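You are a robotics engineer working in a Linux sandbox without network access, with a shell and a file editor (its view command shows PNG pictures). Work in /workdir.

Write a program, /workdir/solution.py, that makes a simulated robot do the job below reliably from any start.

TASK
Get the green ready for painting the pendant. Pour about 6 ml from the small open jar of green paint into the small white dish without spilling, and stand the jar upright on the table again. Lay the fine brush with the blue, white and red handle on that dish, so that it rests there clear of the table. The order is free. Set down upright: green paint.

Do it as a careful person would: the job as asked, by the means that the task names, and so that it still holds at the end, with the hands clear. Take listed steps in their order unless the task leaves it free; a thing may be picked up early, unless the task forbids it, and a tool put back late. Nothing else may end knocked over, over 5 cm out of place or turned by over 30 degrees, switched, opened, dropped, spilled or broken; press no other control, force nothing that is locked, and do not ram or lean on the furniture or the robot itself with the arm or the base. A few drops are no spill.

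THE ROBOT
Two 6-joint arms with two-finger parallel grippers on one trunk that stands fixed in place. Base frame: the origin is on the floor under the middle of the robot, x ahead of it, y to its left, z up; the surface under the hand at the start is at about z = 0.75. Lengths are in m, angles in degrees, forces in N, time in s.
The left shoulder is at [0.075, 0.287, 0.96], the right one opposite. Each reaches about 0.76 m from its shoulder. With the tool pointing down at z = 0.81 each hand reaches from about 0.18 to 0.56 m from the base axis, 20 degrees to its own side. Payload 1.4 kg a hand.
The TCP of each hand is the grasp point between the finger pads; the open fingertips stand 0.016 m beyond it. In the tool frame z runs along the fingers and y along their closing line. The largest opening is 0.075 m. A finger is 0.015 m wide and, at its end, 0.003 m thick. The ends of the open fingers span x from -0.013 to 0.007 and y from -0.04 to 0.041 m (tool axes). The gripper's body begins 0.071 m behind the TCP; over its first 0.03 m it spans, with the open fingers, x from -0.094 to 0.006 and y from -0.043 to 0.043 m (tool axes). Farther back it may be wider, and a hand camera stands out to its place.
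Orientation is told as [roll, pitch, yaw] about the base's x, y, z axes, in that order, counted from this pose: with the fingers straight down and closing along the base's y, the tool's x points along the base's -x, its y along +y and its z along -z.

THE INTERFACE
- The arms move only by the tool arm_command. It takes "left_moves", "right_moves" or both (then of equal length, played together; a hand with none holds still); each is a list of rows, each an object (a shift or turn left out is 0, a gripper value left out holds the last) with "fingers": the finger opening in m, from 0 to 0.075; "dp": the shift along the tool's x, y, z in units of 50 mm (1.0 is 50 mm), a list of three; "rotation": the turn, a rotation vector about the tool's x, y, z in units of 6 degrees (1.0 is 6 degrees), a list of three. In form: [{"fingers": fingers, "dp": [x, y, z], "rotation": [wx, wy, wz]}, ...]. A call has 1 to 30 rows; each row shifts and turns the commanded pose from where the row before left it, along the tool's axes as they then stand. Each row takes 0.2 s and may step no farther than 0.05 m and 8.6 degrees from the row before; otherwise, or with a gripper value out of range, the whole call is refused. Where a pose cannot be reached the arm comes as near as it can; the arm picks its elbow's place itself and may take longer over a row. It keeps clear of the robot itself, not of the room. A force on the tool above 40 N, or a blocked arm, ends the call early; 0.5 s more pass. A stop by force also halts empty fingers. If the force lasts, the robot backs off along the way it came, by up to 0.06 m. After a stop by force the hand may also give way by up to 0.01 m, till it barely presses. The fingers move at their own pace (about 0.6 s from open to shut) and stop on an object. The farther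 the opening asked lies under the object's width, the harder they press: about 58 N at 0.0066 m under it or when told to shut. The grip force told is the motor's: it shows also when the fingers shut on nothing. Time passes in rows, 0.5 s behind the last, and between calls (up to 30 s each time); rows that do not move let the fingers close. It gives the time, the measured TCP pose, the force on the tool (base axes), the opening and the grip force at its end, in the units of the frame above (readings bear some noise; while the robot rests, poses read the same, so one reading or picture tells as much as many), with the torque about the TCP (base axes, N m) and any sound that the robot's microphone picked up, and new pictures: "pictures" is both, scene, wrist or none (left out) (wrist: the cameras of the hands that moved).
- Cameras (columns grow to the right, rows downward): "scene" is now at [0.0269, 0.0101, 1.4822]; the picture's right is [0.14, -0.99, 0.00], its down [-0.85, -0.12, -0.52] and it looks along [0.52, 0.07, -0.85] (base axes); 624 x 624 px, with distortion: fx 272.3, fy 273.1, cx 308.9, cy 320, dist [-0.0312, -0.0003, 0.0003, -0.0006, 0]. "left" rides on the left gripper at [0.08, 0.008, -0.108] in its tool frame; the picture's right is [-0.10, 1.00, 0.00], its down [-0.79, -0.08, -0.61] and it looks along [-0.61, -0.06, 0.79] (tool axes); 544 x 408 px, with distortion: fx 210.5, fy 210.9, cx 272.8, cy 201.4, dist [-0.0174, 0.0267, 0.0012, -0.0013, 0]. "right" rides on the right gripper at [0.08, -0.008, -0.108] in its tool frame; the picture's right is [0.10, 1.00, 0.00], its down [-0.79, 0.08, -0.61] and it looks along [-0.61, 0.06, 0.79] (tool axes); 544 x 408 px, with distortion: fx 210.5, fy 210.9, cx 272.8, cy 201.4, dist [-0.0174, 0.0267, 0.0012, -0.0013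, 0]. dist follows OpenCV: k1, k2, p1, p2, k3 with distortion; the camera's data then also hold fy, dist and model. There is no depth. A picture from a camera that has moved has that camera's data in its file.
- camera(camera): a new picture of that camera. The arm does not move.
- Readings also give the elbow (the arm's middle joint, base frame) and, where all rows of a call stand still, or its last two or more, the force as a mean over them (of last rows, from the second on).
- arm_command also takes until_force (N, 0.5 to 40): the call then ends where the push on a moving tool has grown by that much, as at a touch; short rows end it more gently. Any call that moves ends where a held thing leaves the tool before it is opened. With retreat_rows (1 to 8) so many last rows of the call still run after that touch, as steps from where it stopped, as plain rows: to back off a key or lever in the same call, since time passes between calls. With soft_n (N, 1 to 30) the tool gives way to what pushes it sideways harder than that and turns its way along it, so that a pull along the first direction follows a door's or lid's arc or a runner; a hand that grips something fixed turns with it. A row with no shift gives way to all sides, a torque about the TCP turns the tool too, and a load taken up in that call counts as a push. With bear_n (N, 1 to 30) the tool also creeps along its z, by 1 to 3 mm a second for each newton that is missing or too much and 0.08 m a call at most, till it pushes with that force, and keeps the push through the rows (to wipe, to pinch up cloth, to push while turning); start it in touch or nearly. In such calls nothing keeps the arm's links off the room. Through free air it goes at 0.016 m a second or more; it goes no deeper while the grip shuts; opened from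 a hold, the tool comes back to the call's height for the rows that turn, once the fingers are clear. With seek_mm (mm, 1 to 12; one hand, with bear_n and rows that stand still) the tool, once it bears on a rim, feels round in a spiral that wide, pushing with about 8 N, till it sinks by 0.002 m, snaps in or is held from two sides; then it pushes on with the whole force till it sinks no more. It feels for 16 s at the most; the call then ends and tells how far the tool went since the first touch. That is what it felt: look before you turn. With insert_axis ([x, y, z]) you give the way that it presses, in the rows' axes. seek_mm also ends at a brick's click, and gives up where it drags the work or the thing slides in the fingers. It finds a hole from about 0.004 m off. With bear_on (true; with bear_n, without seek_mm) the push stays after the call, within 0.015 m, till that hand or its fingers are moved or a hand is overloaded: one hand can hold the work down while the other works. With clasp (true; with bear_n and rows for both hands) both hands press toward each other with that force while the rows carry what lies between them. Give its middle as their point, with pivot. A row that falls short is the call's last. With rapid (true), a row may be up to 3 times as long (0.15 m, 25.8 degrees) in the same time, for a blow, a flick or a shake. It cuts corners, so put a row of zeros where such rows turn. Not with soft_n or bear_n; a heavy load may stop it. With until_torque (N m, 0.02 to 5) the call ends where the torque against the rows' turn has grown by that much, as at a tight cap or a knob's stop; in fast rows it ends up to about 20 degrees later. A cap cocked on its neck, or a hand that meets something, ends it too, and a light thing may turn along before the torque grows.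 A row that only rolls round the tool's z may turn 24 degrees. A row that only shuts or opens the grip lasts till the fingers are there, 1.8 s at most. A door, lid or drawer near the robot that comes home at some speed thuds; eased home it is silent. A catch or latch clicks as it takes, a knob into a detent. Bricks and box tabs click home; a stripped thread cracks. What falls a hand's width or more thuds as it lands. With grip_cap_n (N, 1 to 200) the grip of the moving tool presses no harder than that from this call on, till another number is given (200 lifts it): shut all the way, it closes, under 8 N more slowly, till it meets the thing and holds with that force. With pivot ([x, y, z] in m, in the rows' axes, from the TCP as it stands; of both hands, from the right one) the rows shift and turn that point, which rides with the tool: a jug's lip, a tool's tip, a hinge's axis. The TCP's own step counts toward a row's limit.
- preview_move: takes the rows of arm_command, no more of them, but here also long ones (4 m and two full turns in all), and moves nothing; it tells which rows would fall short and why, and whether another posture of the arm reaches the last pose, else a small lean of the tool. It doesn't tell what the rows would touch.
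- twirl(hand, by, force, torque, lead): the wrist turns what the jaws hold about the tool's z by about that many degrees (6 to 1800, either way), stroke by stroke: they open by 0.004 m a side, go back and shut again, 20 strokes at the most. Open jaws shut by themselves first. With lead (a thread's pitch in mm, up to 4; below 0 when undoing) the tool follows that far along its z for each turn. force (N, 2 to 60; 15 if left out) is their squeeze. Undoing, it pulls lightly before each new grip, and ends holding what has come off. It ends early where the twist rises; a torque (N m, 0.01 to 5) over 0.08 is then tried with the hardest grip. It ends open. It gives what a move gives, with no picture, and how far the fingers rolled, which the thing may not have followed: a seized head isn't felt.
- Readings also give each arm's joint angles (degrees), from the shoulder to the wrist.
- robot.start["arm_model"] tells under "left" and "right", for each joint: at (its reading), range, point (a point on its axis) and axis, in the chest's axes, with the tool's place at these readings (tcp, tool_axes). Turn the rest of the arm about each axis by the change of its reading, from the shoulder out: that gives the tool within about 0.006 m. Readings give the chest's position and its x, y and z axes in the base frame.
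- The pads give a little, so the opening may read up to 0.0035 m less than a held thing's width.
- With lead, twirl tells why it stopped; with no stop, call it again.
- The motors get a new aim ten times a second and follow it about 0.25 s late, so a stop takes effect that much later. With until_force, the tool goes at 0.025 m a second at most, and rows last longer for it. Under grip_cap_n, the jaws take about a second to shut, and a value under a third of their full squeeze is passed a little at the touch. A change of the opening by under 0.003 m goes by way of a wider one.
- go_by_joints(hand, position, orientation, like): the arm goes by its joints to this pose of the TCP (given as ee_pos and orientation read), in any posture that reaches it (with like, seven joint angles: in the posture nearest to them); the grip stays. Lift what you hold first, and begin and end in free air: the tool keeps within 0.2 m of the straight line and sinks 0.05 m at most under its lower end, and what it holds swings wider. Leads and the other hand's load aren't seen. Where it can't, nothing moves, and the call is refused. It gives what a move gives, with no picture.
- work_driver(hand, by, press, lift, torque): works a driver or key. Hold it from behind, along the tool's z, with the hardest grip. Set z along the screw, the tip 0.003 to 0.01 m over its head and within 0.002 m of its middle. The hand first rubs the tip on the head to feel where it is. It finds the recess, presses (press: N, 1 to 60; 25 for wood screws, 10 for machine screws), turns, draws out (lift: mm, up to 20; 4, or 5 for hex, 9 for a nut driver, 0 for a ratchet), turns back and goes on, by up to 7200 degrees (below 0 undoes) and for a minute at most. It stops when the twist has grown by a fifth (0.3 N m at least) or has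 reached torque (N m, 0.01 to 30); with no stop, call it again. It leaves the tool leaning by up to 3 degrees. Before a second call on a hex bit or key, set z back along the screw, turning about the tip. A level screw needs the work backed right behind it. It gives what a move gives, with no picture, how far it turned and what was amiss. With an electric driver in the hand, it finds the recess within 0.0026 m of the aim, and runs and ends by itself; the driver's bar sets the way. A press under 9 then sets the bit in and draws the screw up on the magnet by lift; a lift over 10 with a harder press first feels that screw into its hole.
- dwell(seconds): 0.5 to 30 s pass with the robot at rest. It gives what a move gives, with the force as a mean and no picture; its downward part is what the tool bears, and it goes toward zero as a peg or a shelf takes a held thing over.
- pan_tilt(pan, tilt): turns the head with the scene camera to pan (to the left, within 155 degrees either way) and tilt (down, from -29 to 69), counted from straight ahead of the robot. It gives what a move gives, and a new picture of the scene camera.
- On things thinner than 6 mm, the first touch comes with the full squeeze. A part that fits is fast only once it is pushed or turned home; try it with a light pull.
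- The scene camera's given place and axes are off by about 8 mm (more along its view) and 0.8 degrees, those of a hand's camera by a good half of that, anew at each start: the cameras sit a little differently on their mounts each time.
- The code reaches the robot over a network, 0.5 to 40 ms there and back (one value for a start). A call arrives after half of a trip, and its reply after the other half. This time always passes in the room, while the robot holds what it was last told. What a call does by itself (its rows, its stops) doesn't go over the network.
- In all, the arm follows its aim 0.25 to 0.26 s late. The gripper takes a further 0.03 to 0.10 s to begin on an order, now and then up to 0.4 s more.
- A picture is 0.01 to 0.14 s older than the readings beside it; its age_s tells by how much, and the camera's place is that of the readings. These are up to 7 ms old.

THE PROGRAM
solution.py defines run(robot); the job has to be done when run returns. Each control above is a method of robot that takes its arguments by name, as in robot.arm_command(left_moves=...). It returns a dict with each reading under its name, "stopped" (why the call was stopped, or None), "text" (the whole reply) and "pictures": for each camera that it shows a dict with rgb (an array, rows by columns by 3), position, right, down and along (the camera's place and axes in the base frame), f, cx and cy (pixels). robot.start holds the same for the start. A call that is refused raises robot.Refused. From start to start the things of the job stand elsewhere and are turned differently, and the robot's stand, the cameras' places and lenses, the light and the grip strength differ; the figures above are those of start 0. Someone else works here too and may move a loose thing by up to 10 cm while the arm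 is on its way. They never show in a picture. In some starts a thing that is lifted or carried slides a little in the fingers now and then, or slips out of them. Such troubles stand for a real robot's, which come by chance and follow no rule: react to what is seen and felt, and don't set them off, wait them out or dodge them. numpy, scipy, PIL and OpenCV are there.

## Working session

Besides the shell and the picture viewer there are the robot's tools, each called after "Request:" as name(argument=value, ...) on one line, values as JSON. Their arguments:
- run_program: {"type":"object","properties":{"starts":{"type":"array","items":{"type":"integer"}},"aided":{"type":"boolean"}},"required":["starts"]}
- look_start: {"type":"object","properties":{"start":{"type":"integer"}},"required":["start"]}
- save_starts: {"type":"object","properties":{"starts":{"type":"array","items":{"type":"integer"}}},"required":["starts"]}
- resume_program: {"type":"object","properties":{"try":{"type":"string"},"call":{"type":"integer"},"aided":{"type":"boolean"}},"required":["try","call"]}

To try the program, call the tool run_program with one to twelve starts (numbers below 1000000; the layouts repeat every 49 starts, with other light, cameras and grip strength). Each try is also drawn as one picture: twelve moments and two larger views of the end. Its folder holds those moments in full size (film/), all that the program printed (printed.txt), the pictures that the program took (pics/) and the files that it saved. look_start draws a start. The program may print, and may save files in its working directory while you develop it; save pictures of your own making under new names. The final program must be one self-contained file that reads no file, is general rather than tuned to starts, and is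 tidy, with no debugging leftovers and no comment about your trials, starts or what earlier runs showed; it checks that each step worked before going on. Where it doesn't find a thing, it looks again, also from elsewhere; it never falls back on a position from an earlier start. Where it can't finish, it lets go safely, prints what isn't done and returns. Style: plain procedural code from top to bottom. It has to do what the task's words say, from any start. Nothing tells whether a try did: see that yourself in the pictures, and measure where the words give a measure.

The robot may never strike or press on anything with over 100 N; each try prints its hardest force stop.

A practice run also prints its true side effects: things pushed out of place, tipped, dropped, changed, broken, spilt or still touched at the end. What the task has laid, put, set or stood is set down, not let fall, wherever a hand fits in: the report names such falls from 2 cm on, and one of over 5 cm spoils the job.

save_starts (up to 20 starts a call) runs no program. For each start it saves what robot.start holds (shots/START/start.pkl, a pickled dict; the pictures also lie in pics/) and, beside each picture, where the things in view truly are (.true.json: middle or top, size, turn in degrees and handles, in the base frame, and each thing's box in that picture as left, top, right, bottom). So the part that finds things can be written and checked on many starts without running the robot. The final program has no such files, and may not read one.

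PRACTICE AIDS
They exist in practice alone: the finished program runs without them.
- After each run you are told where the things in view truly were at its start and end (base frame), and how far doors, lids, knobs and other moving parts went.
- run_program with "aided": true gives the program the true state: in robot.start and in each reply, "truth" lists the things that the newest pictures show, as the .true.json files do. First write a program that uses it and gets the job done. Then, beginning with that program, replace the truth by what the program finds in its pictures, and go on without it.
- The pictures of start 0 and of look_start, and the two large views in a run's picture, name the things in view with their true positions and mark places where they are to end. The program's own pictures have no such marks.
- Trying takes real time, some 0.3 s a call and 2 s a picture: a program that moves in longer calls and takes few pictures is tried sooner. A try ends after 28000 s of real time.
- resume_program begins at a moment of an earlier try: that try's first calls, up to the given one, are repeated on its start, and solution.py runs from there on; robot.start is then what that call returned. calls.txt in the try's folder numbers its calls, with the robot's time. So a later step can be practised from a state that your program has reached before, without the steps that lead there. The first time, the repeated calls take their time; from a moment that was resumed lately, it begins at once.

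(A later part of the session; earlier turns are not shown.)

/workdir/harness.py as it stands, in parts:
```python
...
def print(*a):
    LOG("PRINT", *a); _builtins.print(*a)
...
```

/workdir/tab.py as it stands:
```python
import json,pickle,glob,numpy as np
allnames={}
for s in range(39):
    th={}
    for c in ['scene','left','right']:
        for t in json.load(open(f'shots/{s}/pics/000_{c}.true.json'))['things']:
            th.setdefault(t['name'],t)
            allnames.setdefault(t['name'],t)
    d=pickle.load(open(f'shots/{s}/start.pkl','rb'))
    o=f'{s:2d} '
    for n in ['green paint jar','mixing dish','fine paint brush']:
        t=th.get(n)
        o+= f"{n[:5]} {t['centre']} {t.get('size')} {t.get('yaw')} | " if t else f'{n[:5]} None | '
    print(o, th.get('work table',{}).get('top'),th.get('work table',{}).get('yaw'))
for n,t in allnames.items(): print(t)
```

View /workdir/pics/m.png

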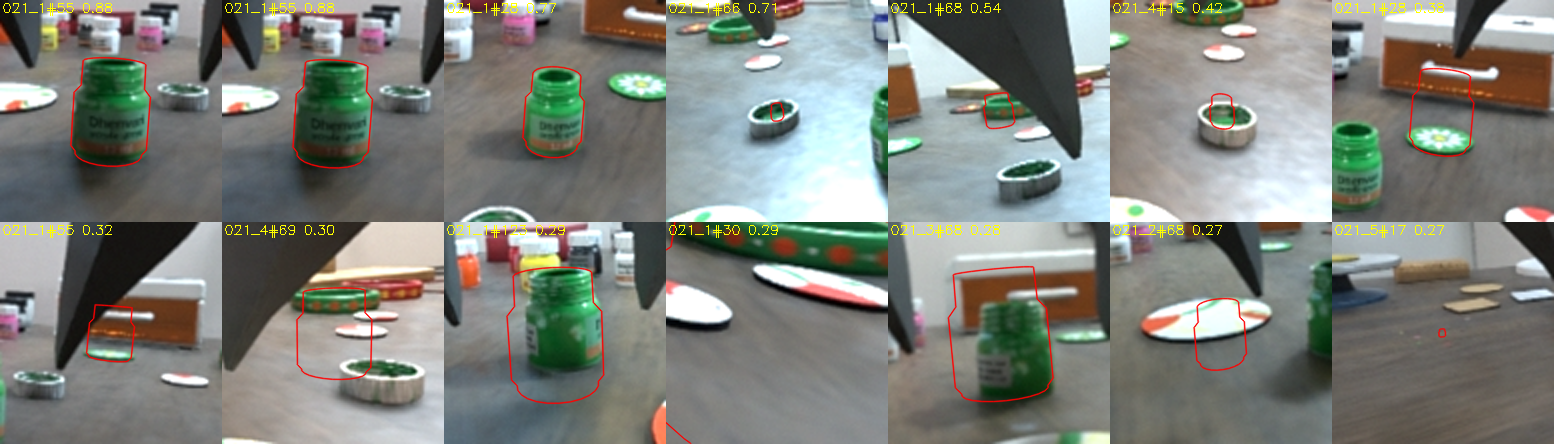

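```bash
cd /workdir && python tab.py | cut -c1-150; grep -v "pv " runs/021_start8/log.txt | sed -n 1,45p | cut -c1-230
```

```text
 0 green [0.511, -0.175, 0.768] [0.031, 0.031, 0.037] 130.0 | mixin [0.468, 0.062, 0.763] [0.088, 0.086, 0.026] -158.0 | fine  [0.482, -0.114, 0.753] 
 1 green [0.684, -0.081, 0.768] [0.031, 0.031, 0.037] -50.0 | mixin [0.493, 0.167, 0.763] [0.088, 0.086, 0.026] -3.0 | fine  [0.336, -0.071, 0.753] [0
 2 green [0.434, -0.13, 0.768] [0.031, 0.031, 0.037] 75.0 | mixin [0.409, 0.089, 0.763] [0.088, 0.086, 0.026] -111.0 | fine  [0.263, -0.183, 0.753] [0
 3 green [0.662, -0.027, 0.768] [0.031, 0.031, 0.037] 26.0 | mixin [0.522, 0.119, 0.763] [0.088, 0.086, 0.026] -162.0 | fine  [0.436, -0.137, 0.753] [
 4 green [0.576, -0.01, 0.768] [0.031, 0.031, 0.037] -140.0 | mixin [0.498, 0.121, 0.763] [0.088, 0.086, 0.026] 148.0 | fine  [0.437, -0.175, 0.753] [
 5 green [0.622, 0.018, 0.768] [0.031, 0.031, 0.037] 18.0 | mixin [0.338, -0.053, 0.763] [0.088, 0.086, 0.026] -172.0 | fine  [0.469, -0.142, 0.753] [
 6 green [0.586, 0.021, 0.768] [0.031, 0.031, 0.037] -28.0 | mixin [0.36, 0.186, 0.763] [0.088, 0.086, 0.026] 68.0 | fine  [0.298, -0.121, 0.753] [0.1
 7 green [0.518, -0.204, 0.768] [0.031, 0.031, 0.037] 60.0 | mixin [0.542, 0.057, 0.763] [0.088, 0.086, 0.026] 160.0 | fine  [0.336, -0.146, 0.753] [0
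 8 green [0.712, 0.004, 0.768] [0.031, 0.031, 0.037] 97.0 | mixin [0.294, 0.132, 0.763] [0.088, 0.086, 0.026] -111.0 | fine  [0.268, -0.078, 0.753] [0
 9 green [0.679, -0.05, 0.768] [0.031, 0.031, 0.037] 110.0 | mixin [0.379, 0.143, 0.763] [0.088, 0.086, 0.026] 48.0 | fine  [0.285, -0.188, 0.753] [0.
10 green [0.603, 0.02, 0.768] [0.031, 0.031, 0.037] 57.0 | mixin [0.438, 0.088, 0.763] [0.088, 0.086, 0.026] -9.0 | fine  [0.45, -0.156, 0.753] [0.19,
11 green [0.443, -0.08, 0.768] [0.031, 0.031, 0.037] -114.0 | mixin [0.375, 0.074, 0.763] [0.088, 0.086, 0.026] 171.0 | fine  [0.351, -0.169, 0.753] [
12 green [0.523, 0.023, 0.768] [0.031, 0.031, 0.037] -44.0 | mixin [0.32, 0.11, 0.763] [0.088, 0.086, 0.026] 110.0 | fine  [0.207, -0.196, 0.753] [0.1
13 green [0.44, -0.045, 0.768] [0.031, 0.031, 0.037] -95.0 | mixin [0.413, 0.156, 0.763] [0.088, 0.086, 0.026] 29.0 | fine  [0.246, -0.052, 0.753] [0.
14 green [0.418, -0.074, 0.768] [0.031, 0.031, 0.037] 168.0 | mixin [0.362, 0.174, 0.763] [0.088, 0.086, 0.026] -21.0 | fine  [0.213, -0.142, 0.753] [
15 green [0.598, 0.111, 0.768] [0.031, 0.031, 0.037] 62.0 | mixin [0.416, 0.124, 0.763] [0.088, 0.086, 0.026] 84.0 | fine  [0.396, -0.103, 0.753] [0.1
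16 green [0.679, 0.03, 0.768] [0.031, 0.031, 0.037] -176.0 | mixin [0.299, 0.076, 0.763] [0.088, 0.086, 0.026] -99.0 | fine  [0.374, -0.081, 0.753] [0
17 green [0.632, 0.036, 0.768] [0.031, 0.031, 0.037] -93.0 | mixin [0.255, 0.1, 0.763] [0.088, 0.086, 0.026] 154.0 | fine  [0.285, -0.09, 0.753] [0.19
18 green [0.457, -0.13, 0.768] [0.031, 0.031, 0.037] -132.0 | mixin [0.47, 0.128, 0.763] [0.088, 0.086, 0.026] -78.0 | fine  [0.371, 0.041, 0.753] [0.
19 green [0.65, 0.075, 0.768] [0.031, 0.031, 0.037] -17.0 | mixin [0.308, 0.102, 0.763] [0.088, 0.086, 0.026] 117.0 | fine  [0.204, -0.109, 0.753] [0.
20 green [0.635, 0.009, 0.768] [0.031, 0.031, 0.037] -28.0 | mixin [0.335, 0.137, 0.763] [0.088, 0.086, 0.026] -37.0 | fine  [0.281, -0.086, 0.753] [0
21 green [0.654, -0.093, 0.768] [0.031, 0.031, 0.037] 28.0 | mixin [0.39, 0.247, 0.763] [0.088, 0.086, 0.026] 88.0 | fine  [0.312, -0.143, 0.753] [0.1
22 green [0.417, -0.203, 0.768] [0.031, 0.031, 0.037] 49.0 | mixin [0.315, 0.028, 0.763] [0.088, 0.086, 0.026] -95.0 | fine  [0.292, -0.174, 0.753] [0
23 green [0.44, -0.143, 0.768] [0.031, 0.031, 0.037] 100.0 | mixin [0.35, 0.08, 0.763] [0.088, 0.086, 0.026] 129.0 | fine  [0.219, -0.102, 0.753] [0.1
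24 green [0.42, -0.121, 0.768] [0.031, 0.031, 0.037] -162.0 | mixin [0.251, 0.118, 0.763] [0.088, 0.086, 0.026] -76.0 | fine  [0.217, -0.104, 0.753] [
25 green [0.573, -0.053, 0.768] [0.031, 0.031, 0.037] 20.0 | mixin [0.298, 0.081, 0.763] [0.088, 0.086, 0.026] -161.0 | fine  [0.246, -0.219, 0.753] [
26 green [0.671, 0.007, 0.768] [0.031, 0.031, 0.037] -24.0 | mixin [0.325, 0.053, 0.763] [0.088, 0.086, 0.026] -35.0 | fine  [0.375, -0.165, 0.753] [0
27 green [0.64, -0.035, 0.768] [0.031, 0.031, 0.037] -36.0 | mixin [0.253, 0.115, 0.763] [0.088, 0.086, 0.026] 134.0 | fine  [0.252, -0.117, 0.753] [0
28 green [0.627, -0.052, 0.768] [0.031, 0.031, 0.037] 79.0 | mixin [0.247, 0.086, 0.763] [0.088, 0.086, 0.026] -127.0 | fine  [0.295, -0.157, 0.753] [
29 green [0.563, -0.241, 0.768] [0.031, 0.031, 0.037] -22.0 | mixin [0.48, 0.071, 0.763] [0.088, 0.086, 0.026] 158.0 | fine  [0.321, -0.148, 0.753] [0
30 green [0.667, -0.113, 0.768] [0.031, 0.031, 0.037] -101.0 | mixin [0.462, -0.022, 0.763] [0.088, 0.086, 0.026] 163.0 | fine  [0.293, -0.089, 0.753]
31 green [0.575, -0.191, 0.768] [0.031, 0.031, 0.037] -164.0 | mixin [0.35, 0.178, 0.763] [0.088, 0.086, 0.026] 15.0 | fine  [0.241, -0.149, 0.753] [0
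32 green [0.573, 0.018, 0.768] [0.031, 0.031, 0.037] -119.0 | mixin [0.406, -0.029, 0.763] [0.088, 0.086, 0.026] 83.0 | fine  [0.242, -0.04, 0.753] [0
33 green [0.585, 0.023, 0.768] [0.031, 0.031, 0.037] 157.0 | mixin [0.342, 0.09, 0.763] [0.088, 0.086, 0.026] 156.0 | fine  [0.473, -0.077, 0.753] [0.
34 green [0.574, -0.035, 0.768] [0.031, 0.031, 0.037] 45.0 | mixin [0.361, 0.124, 0.763] [0.088, 0.086, 0.026] 131.0 | fine  [0.319, -0.222, 0.753] [0
35 green [0.547, -0.083, 0.768] [0.031, 0.031, 0.037] 78.0 | mixin [0.41, 0.106, 0.763] [0.088, 0.086, 0.026] -169.0 | fine  [0.313, -0.084, 0.753] [0
36 green [0.665, 0.016, 0.768] [0.031, 0.031, 0.037] 29.0 | mixin [0.403, 0.083, 0.763] [0.088, 0.086, 0.026] -64.0 | fine  [0.272, -0.074, 0.753] [0.
37 green [0.553, 0.028, 0.768] [0.031, 0.031, 0.037] 98.0 | mixin [0.257, 0.117, 0.763] [0.088, 0.086, 0.026] 175.0 | fine  [0.24, -0.191, 0.753] [0.1
38 green [0.593, -0.175, 0.768] [0.031, 0.031, 0.037] -44.0 | mixin [0.326, 0.074, 0.763] [0.088, 0.086, 0.026] 138.0 | fine  [0.218, -0.12, 0.753] [0
{'name': 'green paint jar', 'centre': [0.511, -0.175, 0.768], 'size': [0.031, 0.031, 0.037], 'yaw': 130.0, 'tilt': 0, 'foot_top_z': [0.75, 0.787], 'bo
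{'name': 'mixing dish', 'centre': [0.468, 0.062, 0.763], 'size': [0.088, 0.086, 0.026], 'yaw': -158.0, 'tilt': 0, 'foot_top_z': [0.75, 0.776], 'box': 
{'name': 'work table', 'top': [0.765, -0.05, 0.75], 'size': [1.44, 0.59], 'yaw': -90.0}
{'name': 'fine paint brush', 'centre': [0.482, -0.114, 0.753], 'size': [0.19, 0.005, 0.005], 'yaw': 180.0, 'tilt': 0, 'foot_top_z': [0.75, 0.755], 'bo
{'name': 'wooden liner brush', 'centre': [0.515, -0.395, 0.753], 'size': [0.2, 0.006, 0.006], 'yaw': 103.0, 'tilt': 0, 'foot_top_z': [0.75, 0.756], 'b
{'name': 'sponge', 'centre': [0.53, -0.55, 0.766], 'corners': [[0.579, -0.528, 0.753], [0.491, -0.513, 0.753], [0.481, -0.572, 0.767], [0.569, -0.587,
{'name': 'cotton bud', 'centre': [0.585, -0.41, 0.752], 'size': [0.074, 0.005, 0.005], 'yaw': 70.0, 'tilt': 0, 'foot_top_z': [0.75, 0.755]}
{'name': 'flat paint brush', 'centre': [0.505, 0.285, 0.754], 'size': [0.18, 0.009, 0.007], 'yaw': -98.0, 'tilt': 0, 'foot_top_z': [0.75, 0.757], 'box
{'name': 'half-painted pendant', 'centre': [0.55, -0.052, 0.751], 'size': [0.066, 0.066, 0.003], 'yaw': -90.0, 'tilt': 0, 'foot_top_z': [0.75, 0.753],
{'name': 'necklace', 'centre': [0.622, -0.512, 0.752], 'size': [0.054, 0.059, 0.005], 'yaw': -90.0, 'tilt': 0, 'foot_top_z': [0.75, 0.755], 'box': [47
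{'name': 'resin brush', 'centre': [0.538, 0.285, 0.753], 'size': [0.17, 0.008, 0.007], 'yaw': -94.0, 'tilt': 0, 'foot_top_z': [0.75, 0.757], 'box': [2
{'name': 'blue paint jar lid', 'centre': [0.625, -0.325, 0.785], 'size': [0.03, 0.03, 0.01], 'yaw': -80.0, 'tilt': 0, 'foot_top_z': [0.78, 0.79], 'box
{'name': 'blue paint jar', 'centre': [0.625, -0.275, 0.768], 'size': [0.031, 0.031, 0.037], 'yaw': -80.0, 'tilt': 0, 'foot_top_z': [0.75, 0.787], 'box
{'name': 'green paint jar lid', 'centre': [0.552, -0.097, 0.755], 'size': [0.03, 0.03, 0.01], 'yaw': -90.0, 'tilt': 180, 'foot_top_z': [0.75, 0.76], '
{'name': 'yellow paint jar lid', 'centre': [0.705, 0.128, 0.785], 'size': [0.03, 0.03, 0.01], 'yaw': -68.0, 'tilt': 0, 'foot_top_z': [0.78, 0.79], 'bo
{'name': 'red and white earring', 'centre': [0.647, -0.174, 0.751], 'size': [0.03, 0.03, 0.003], 'yaw': 122.0, 'tilt': 0, 'foot_top_z': [0.75, 0.753]}
{'name': 'water glass', 'centre': [0.6, -0.365, 0.787], 'size': [0.068, 0.068, 0.075], 'yaw': -90.0, 'tilt': 0, 'foot_top_z': [0.75, 0.825], 'box': [4
{'name': 'orange paint jar lid', 'centre': [0.664, 0.203, 0.785], 'size': [0.03, 0.03, 0.01], 'yaw': -124.0, 'tilt': 0, 'foot_top_z': [0.78, 0.79], 'b
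{'name': 'yellow paint jar', 'centre': [0.705, 0.178, 0.768], 'size': [0.031, 0.031, 0.037], 'yaw': -68.0, 'tilt': 0, 'foot_top_z': [0.75, 0.787], 'bo
{'name': 'yellow pendant', 'centre': [0.53, 0.56, 0.805], 'size': [0.056, 0.056, 0.003], 'yaw': -90.0, 'tilt': 0, 'foot_top_z': [0.804, 0.807], 'box':
   #1 t=2.6 l 9 [0.3388 0.4403 1.019] [-0.5 -49.5 0.6] F [1.8 0.9 3.7] w 0.0751 0
   #2 t=3.3 lP 1 [0.3391 0.4405 1.019] [-0.4 -49.6 0.6] F [1.3 0.9 2.3] w 0.0751 0
camera left [-0.0038 0.0008 0.005] 0.61
   #3 t=5.5 r 8 [0.3391 -0.4405 1.021] [-0.6 -49.7 0.6] F [2.8 -1.7 3.2] w 0.0748 0
   #4 t=6.2 rP 1 [0.3392 -0.44 1.021] [-0.5 -49.7 0.5] F [1 -2.2 1.8] w 0.0748 0.1
camera right [0.0041 0.0034 0.0026] 0.6982
   #5 picture scene
search_dish 0.7976 [0.294 0.12 0.776]
search_jar 0.7687 [0.724 -0.008 0.7685]
search_brush 0.6487 [0.27 -0.094 0.75] 90
way left [100 0]
way right [-100 0]
grip right 0 58 0.7051
   #30 t=10.2 r 3 [0.3395 -0.4399 1.02] [-0.5 -49.7 0.5] F [-0.2 -0.4 0.2] w 0.065 0
   #31 t=14.7 r 20 [0.63 -0.0486 0.8551] [-0.5 -58.7 24.3] F [-10 -4.9 1.6] w 0.065 0
   #32 t=15.4 rP 1 [0.63 -0.0481 0.8555] [-0.5 -58.7 24.3] F [-5.8 -3.3 1.6] w 0.065 0
fit_jar [0.7097 0.0087 0.7868] 0.8269 truth [[0.712 0.004 0.768] 97 0]
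   #33 t=17.6 r 7 [0.6712 -0.0081 0.8327] [-0.5 -58.8 24.2] F [-10.3 -5.4 1.3] w 0.065 0.1
   #34 t=18.3 rP 1 [0.6712 -0.0081 0.8329] [-0.5 -58.8 24.3] F [-6.8 -3.9 1.3] w 0.065 0.2
fit_jar [0.7097 0.0084 0.7839] 0.8276 truth [[0.712 0.004 0.768] 97 0]
   #35 t=19.9 r 5 [0.7055 0.0063 0.8097] [-0.4 -59.4 24.1] F [-16 -6.5 2.1] w 0.065 0.1
   #36 t=20.6 rP 1 [0.7032 0.0048 0.8009] [-0.4 -58.3 24.1] F [-13.1 -6.3 1.9] w 0.065 0.1
fit_jar [0.723 0.0115 0.7843] 0.879 truth [[0.712 0.004 0.768] 97 0]
miss [0.0124 0.0035 0.0025]
   #37 t=21.7 r 2 [0.7099 0.0071 0.8058] [-0.1 -59.1 23.8] F [-22.8 -10.8 8.7] w 0.065 1 !! right hand out of reach, approached as far as the arm can: row 2 (row 2: the arm is stretched; short by 0.007 m and 0.0 degrees)
   #38 t=22.7 rP 1 [0.6995 0.0033 0.779] [-0.2 -55.6 24] F [-3.8 -1.4 1.2] w 0.065 0 !! stopped in row 1 (right hand): the force on the tool passed its limit at 40 N (the readings are from after the stop); the commanded pose is no
fit_jar [0.735 0.0175 0.7859] 0.8648 truth [[0.712 0.004 0.768] 97 0]
miss [0.0281 0.011 0.026]
   #39 t=23.9 r 4 [0.7001 0.0025 0.7785] [-0.1 -55.7 23.8] F [-0.6 0.5 -2.9] w 0.065 0.1 !! right hand out of reach, approached as far as the arm can: row 1 (row 1: the arm is stretched; short by 0.008 m and 0.0 degrees) stopped i
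   #40 t=24.6 rP 1 [0.7 0.0027 0.7806] [-0.1 -56 23.8] F [10.1 5.2 -1.7] w 0.065 0.1
fit_jar [0.7241 0.0116 0.773] 0.899 truth [[0.712 0.004 0.768] 97 0]
miss [0.0166 0.0056 0.0115]
   #41 t=25.6 r 3 [0.6955 0.0007 0.7674] [0 -53.6 23.8] F [-10 -5.6 2.2] w 0.0649 0.1 !! right hand out of reach, approached as far as the arm can: row 2 (row 2: the arm is stretched; short by 0.006 m and 0.0 degrees)
   #42 t=26.3 rP 1 [0.6931 -0.0005 0.7561] [0 -52.8 23.8] F [-1.6 0 -4.4] w 0.065 0.1
fit_jar [0.7434 0.0203 0.76] 0.4908 truth [[0.712 0.004 0.768] 97 0]
PRINT Setback: the jar is not standing where it was expected
   #43 t=27.7 l 3 [0.3389 0.44 1.019] [-0.5 -49.5 0.6] F [0.3 -0.4 -0.1] w 0.0702 0.1
   #44 t=28.8 r 3 [0.702 0.0037 0.7799] [0.2 -55.8 23.7] F [0 -0.2 -1.6] w 0.0701 0.1
   #45 t=30.3 r 5 [0.6722 -0.01 0.8764] [0.2 -56.5 23.7] F [7.8 4 -1.4] w 0.0701 0
   #46 t=34.2 r 17 [0.3397 -0.4437 1.016] [1.6 -53.2 -1.3] F [4.8 -2.9 1.5] w 0.0701 0.1
   #47 picture scene
search_dish 0.797 [0.294 0.12 0.776]
search_jar 0.752 [0.724 -0.008 0.7685]
search_brush 0.6378 [0.27 -0.094 0.75] 90
way left [100 0]
```

```bash
cd /workdir && cat kin.py exp/base.py show.py; python - <<'EOF'
import pickle,numpy as np
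s=pickle.load(open('shots/8/start.pkl','rb'))
np.set_printoptions(precision=4,suppress=True,linewidth=170)
for k,v in s['arm_model']['right'].items(): print(k,np.array(v).tolist())
EOF
grep "pv " runs/021_start8/log.txt | sort | uniq -c | sort -rn | head -8
```

```text
import numpy as np
from scipy.spatial.transform import Rotation as Rot
DOWN=np.diag([-1.,1.,-1.])
def rotv(v): return Rot.from_rotvec(v).as_matrix()
def tool_R(yaw,tilt,roll=0):
    return Rot.from_euler('xyz',[roll,-tilt,yaw],degrees=True).as_matrix()@DOWN
def fk(m,q,chest=np.array([0,0,0.96])):
    R=np.eye(3);t=chest.copy();pts=[];axs=[]
    for i in range(7):
        a=np.array(m['axis'][i]);p=np.array(m['point'][i])
        pts.append(R@p+t);axs.append(R@a)
        Ri=rotv(a*np.radians(q[i]-m['at'][i]))
        t=t+R@(p-Ri@p);R=R@Ri
    return R@np.array(m['tcp'])+t,R@np.array(m['tool_axes']).T,np.array(pts),np.array(axs)
def ik(m,p,R,q0,n=60):
    q=np.array(q0,float);lo,hi=np.array(m['range']).T
    for _ in range(n):
        pp,RR,pts,axs=fk(m,q)
        e=np.r_[p-pp,0.2*Rot.from_matrix(R@RR.T).as_rotvec()]
        if np.linalg.norm(e)<1e-4:break
        J=np.vstack([np.cross(axs,pp-pts).T,0.2*axs.T])
        dq=np.degrees(J.T@np.linalg.solve(J@J.T+1e-4*np.eye(6),e))
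        q=np.clip(q+dq*min(1,20/abs(dq).max()),lo,hi)
    return q,np.linalg.norm(e)
def newjob(robot):
    job = SimpleNamespace(robot=robot, reading=robot.dwell(seconds=0.5), command={}, camera_shift={}, held=None, poured=False,
                          seen={}, grid=level_grid(WORK_MIDDLE, WORK_HALF, 0.003), room=None)
    for hand in SIDE:
        job.command[hand], job.camera_shift[hand] = measured(job, hand), np.zeros(3)
    return job
def shoulder(job, hand):
    return np.array([0.06, 0.3 * SIDE[hand], 0.92])
import sys
exec(open('/workdir/dev.py').read())
# show.py run cols scale calls...
run=sys.argv[1];cols=int(sys.argv[2]);sc=float(sys.argv[3]);ims=[]
fs=sorted(glob.glob(f'/workdir/runs/{run}/c*.pkl'))
if len(sys.argv)>4: fs=[f for f in fs if str(int(f.split('/')[-1][1:4])) in sys.argv[4:]]
for f in fs:
    r=L(f);k=list(r['pictures'])[0];im=r['pictures'][k]['rgb']
    im=im[::-1,::-1] if k!='scene' else cv2.resize(im[190:426,150:464],(544,408))
    im=cv2.resize(im,None,fx=sc,fy=sc,interpolation=cv2.INTER_AREA if sc<1 else cv2.INTER_CUBIC)
    cv2.putText(im,f.split('/')[-2][4:]+' '+f.split('/')[-1][:6],(2,12),0,0.45,(255,255,0));ims.append(im)
tile(ims,cols)
at [-25.53, 5.41, 0.0, 98.24, 76.42, 90.61, -25.49]
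range [[-148.0, 173.0], [-88.0, 118.0], [0.0, 0.0], [2.0, 175.0], [-88.0, 88.0], [2.0, 178.0], [-118.0, 118.0]]
point [[0.06, -0.3, -0.0409], [0.0781, -0.3086, 0.0], [0.0781, -0.3086, 0.0], [0.1005, -0.3193, 0.2628], [0.3281, -0.428, 0.2633], [0.3637, -0.445, 0.1893], [0.3278, -0.4283, 0.154]]
axis [[0.0, 0.0, 1.0], [0.431, 0.9023, 0.0], [0.0, 0.0, 0.0], [0.431, 0.9023, 0.0], [0.431, 0.9023, 0.0], [-0.9023, 0.431, 0.0012], [-0.0057, -0.0091, -0.9999]]
slides [False, False, False, False, False, False, False]
tcp [0.2831, -0.4295, 0.0233]
tool_axes [[-1.0, 0.0007, 0.0057], [0.0007, 1.0, -0.0091], [-0.0057, -0.0091, -0.9999]]
     38       pv r every row is in reach
     16       pv l every row is in reach
      8       pv r right hand would fall short: row 4 (row 4: the arm is stretched; short by 0.109 m and 3.0 degrees; no clear posture reaches the last pose from here)
      7       pv l left hand would fall short: row 4 (row 4: the arm is stretched; short by 0.174 m and 6.0 degrees; no clear posture reaches the last pose from here)
      7       pv l left hand would fall short: row 4 (row 4: the arm is stretched; short by 0.12 m and 4.0 degrees; no clear posture reaches the last pose from here)
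      7       pv l left hand would fall short: row 4 (row 4: the arm is stretched; short by 0.088 m and 3.0 degrees; no clear posture reaches the last pose from here)
      7       pv l left hand would fall short: row 13, 14 (row 13: the arm would meet the robot's body; short by 0.002 m and 7.0 degrees; no clear posture reaches the la
      6       pv r right hand would fall short: row 4 (row 4: the arm is stretched; short by 0.163 m and 6.0 degrees; no clear posture reaches the last pose from here)
```

```bash
cd /workdir && cat > t10.py <<'EOF'
import json,glob,numpy as np
for key in ('mixing dish','green paint jar','fine paint brush'):
  out=[]
  for s in range(39):
    T={}
    for f in glob.glob(f'shots/{s}/pics/*.true.json'):
        j=json.load(open(f))
        for t in (j['things'] if isinstance(j,dict) and 'things' in j else j): T[t['name']]=t
    d=np.array(T[key]['centre'])
    c=[(np.hypot(*(np.array(t['centre'])-d)[:2])-min(t['size'][:2])/2,n) for n,t in T.items() if 'foot_top_z' in t and t['foot_top_z'][1]>0.77 and n not in(key,'green paint jar')]
    out.append((round(min(c)[0],3),s,min(c)[1]))
  print(key,[(float(a),b,c) for a,b,c in sorted(out)[:8]])
EOF
python t10.py
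```

```text
Traceback (most recent call last):
  File "/workdir/t10.py", line 11, in <module>
    out.append((round(min(c)[0],3),s,min(c)[1]))
                      ~~~^^^
ValueError: min() iterable argument is empty
```

```bash
cd /workdir && sed -i "s/    out.append((round/    if c: out.append((round/" t10.py && python t10.py; cat tab.py | head -12; ls shots/20 shots/20/pics; python -c "
import json;j=json.load(open('/workdir/shots/20/pics/000_scene.true.json'));print(type(j),[t['name'] for t in (j if isinstance(j,list) else j['things'])])"
```

```text
mixing dish [(0.284, 2, 'yellow paint jar lid'), (0.285, 30, 'blue paint jar'), (0.289, 6, 'orange paint jar lid'), (0.303, 32, 'yellow paint jar lid'), (0.309, 5, 'blue paint jar'), (0.312, 9, 'yellow paint jar'), (0.314, 38, 'yellow paint jar lid'), (0.329, 22, 'yellow paint jar lid')]
green paint jar [(0.069, 31, 'blue paint jar'), (0.101, 19, 'yellow paint jar'), (0.109, 4, 'mixing dish'), (0.12, 21, 'blue paint jar'), (0.123, 5, 'yellow paint jar lid'), (0.125, 11, 'mixing dish'), (0.13, 32, 'yellow paint jar lid'), (0.135, 10, 'mixing dish')]
fine paint brush [(0.089, 18, 'mixing dish'), (0.115, 5, 'mixing dish'), (0.121, 32, 'mixing dish'), (0.131, 16, 'mixing dish'), (0.134, 0, 'mixing dish'), (0.139, 30, 'mixing dish'), (0.149, 17, 'mixing dish'), (0.155, 4, 'blue paint jar lid')]
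import json,pickle,glob,numpy as np
allnames={}
for s in range(39):
    th={}
    for c in ['scene','left','right']:
        for t in json.load(open(f'shots/{s}/pics/000_{c}.true.json'))['things']:
            th.setdefault(t['name'],t)
            allnames.setdefault(t['name'],t)
    d=pickle.load(open(f'shots/{s}/start.pkl','rb'))
    o=f'{s:2d} '
    for n in ['green paint jar','mixing dish','fine paint brush']:
        t=th.get(n)
shots/20:
pics
start.pkl

shots/20/pics:
000_left.json
000_left.png
000_left.true.json
000_right.json
000_right.png
000_right.true.json
000_scene.json
000_scene.png
000_scene.true.json
<class 'dict'> ['green paint jar', 'mixing dish', 'work table', 'fine paint brush', 'sponge', 'flat paint brush', 'wooden liner brush', 'resin brush', 'half-painted pendant', 'cotton bud', 'necklace', 'cotton bud', 'blue paint jar lid', 'blue paint jar', 'green paint jar lid', 'yellow paint jar lid']
```

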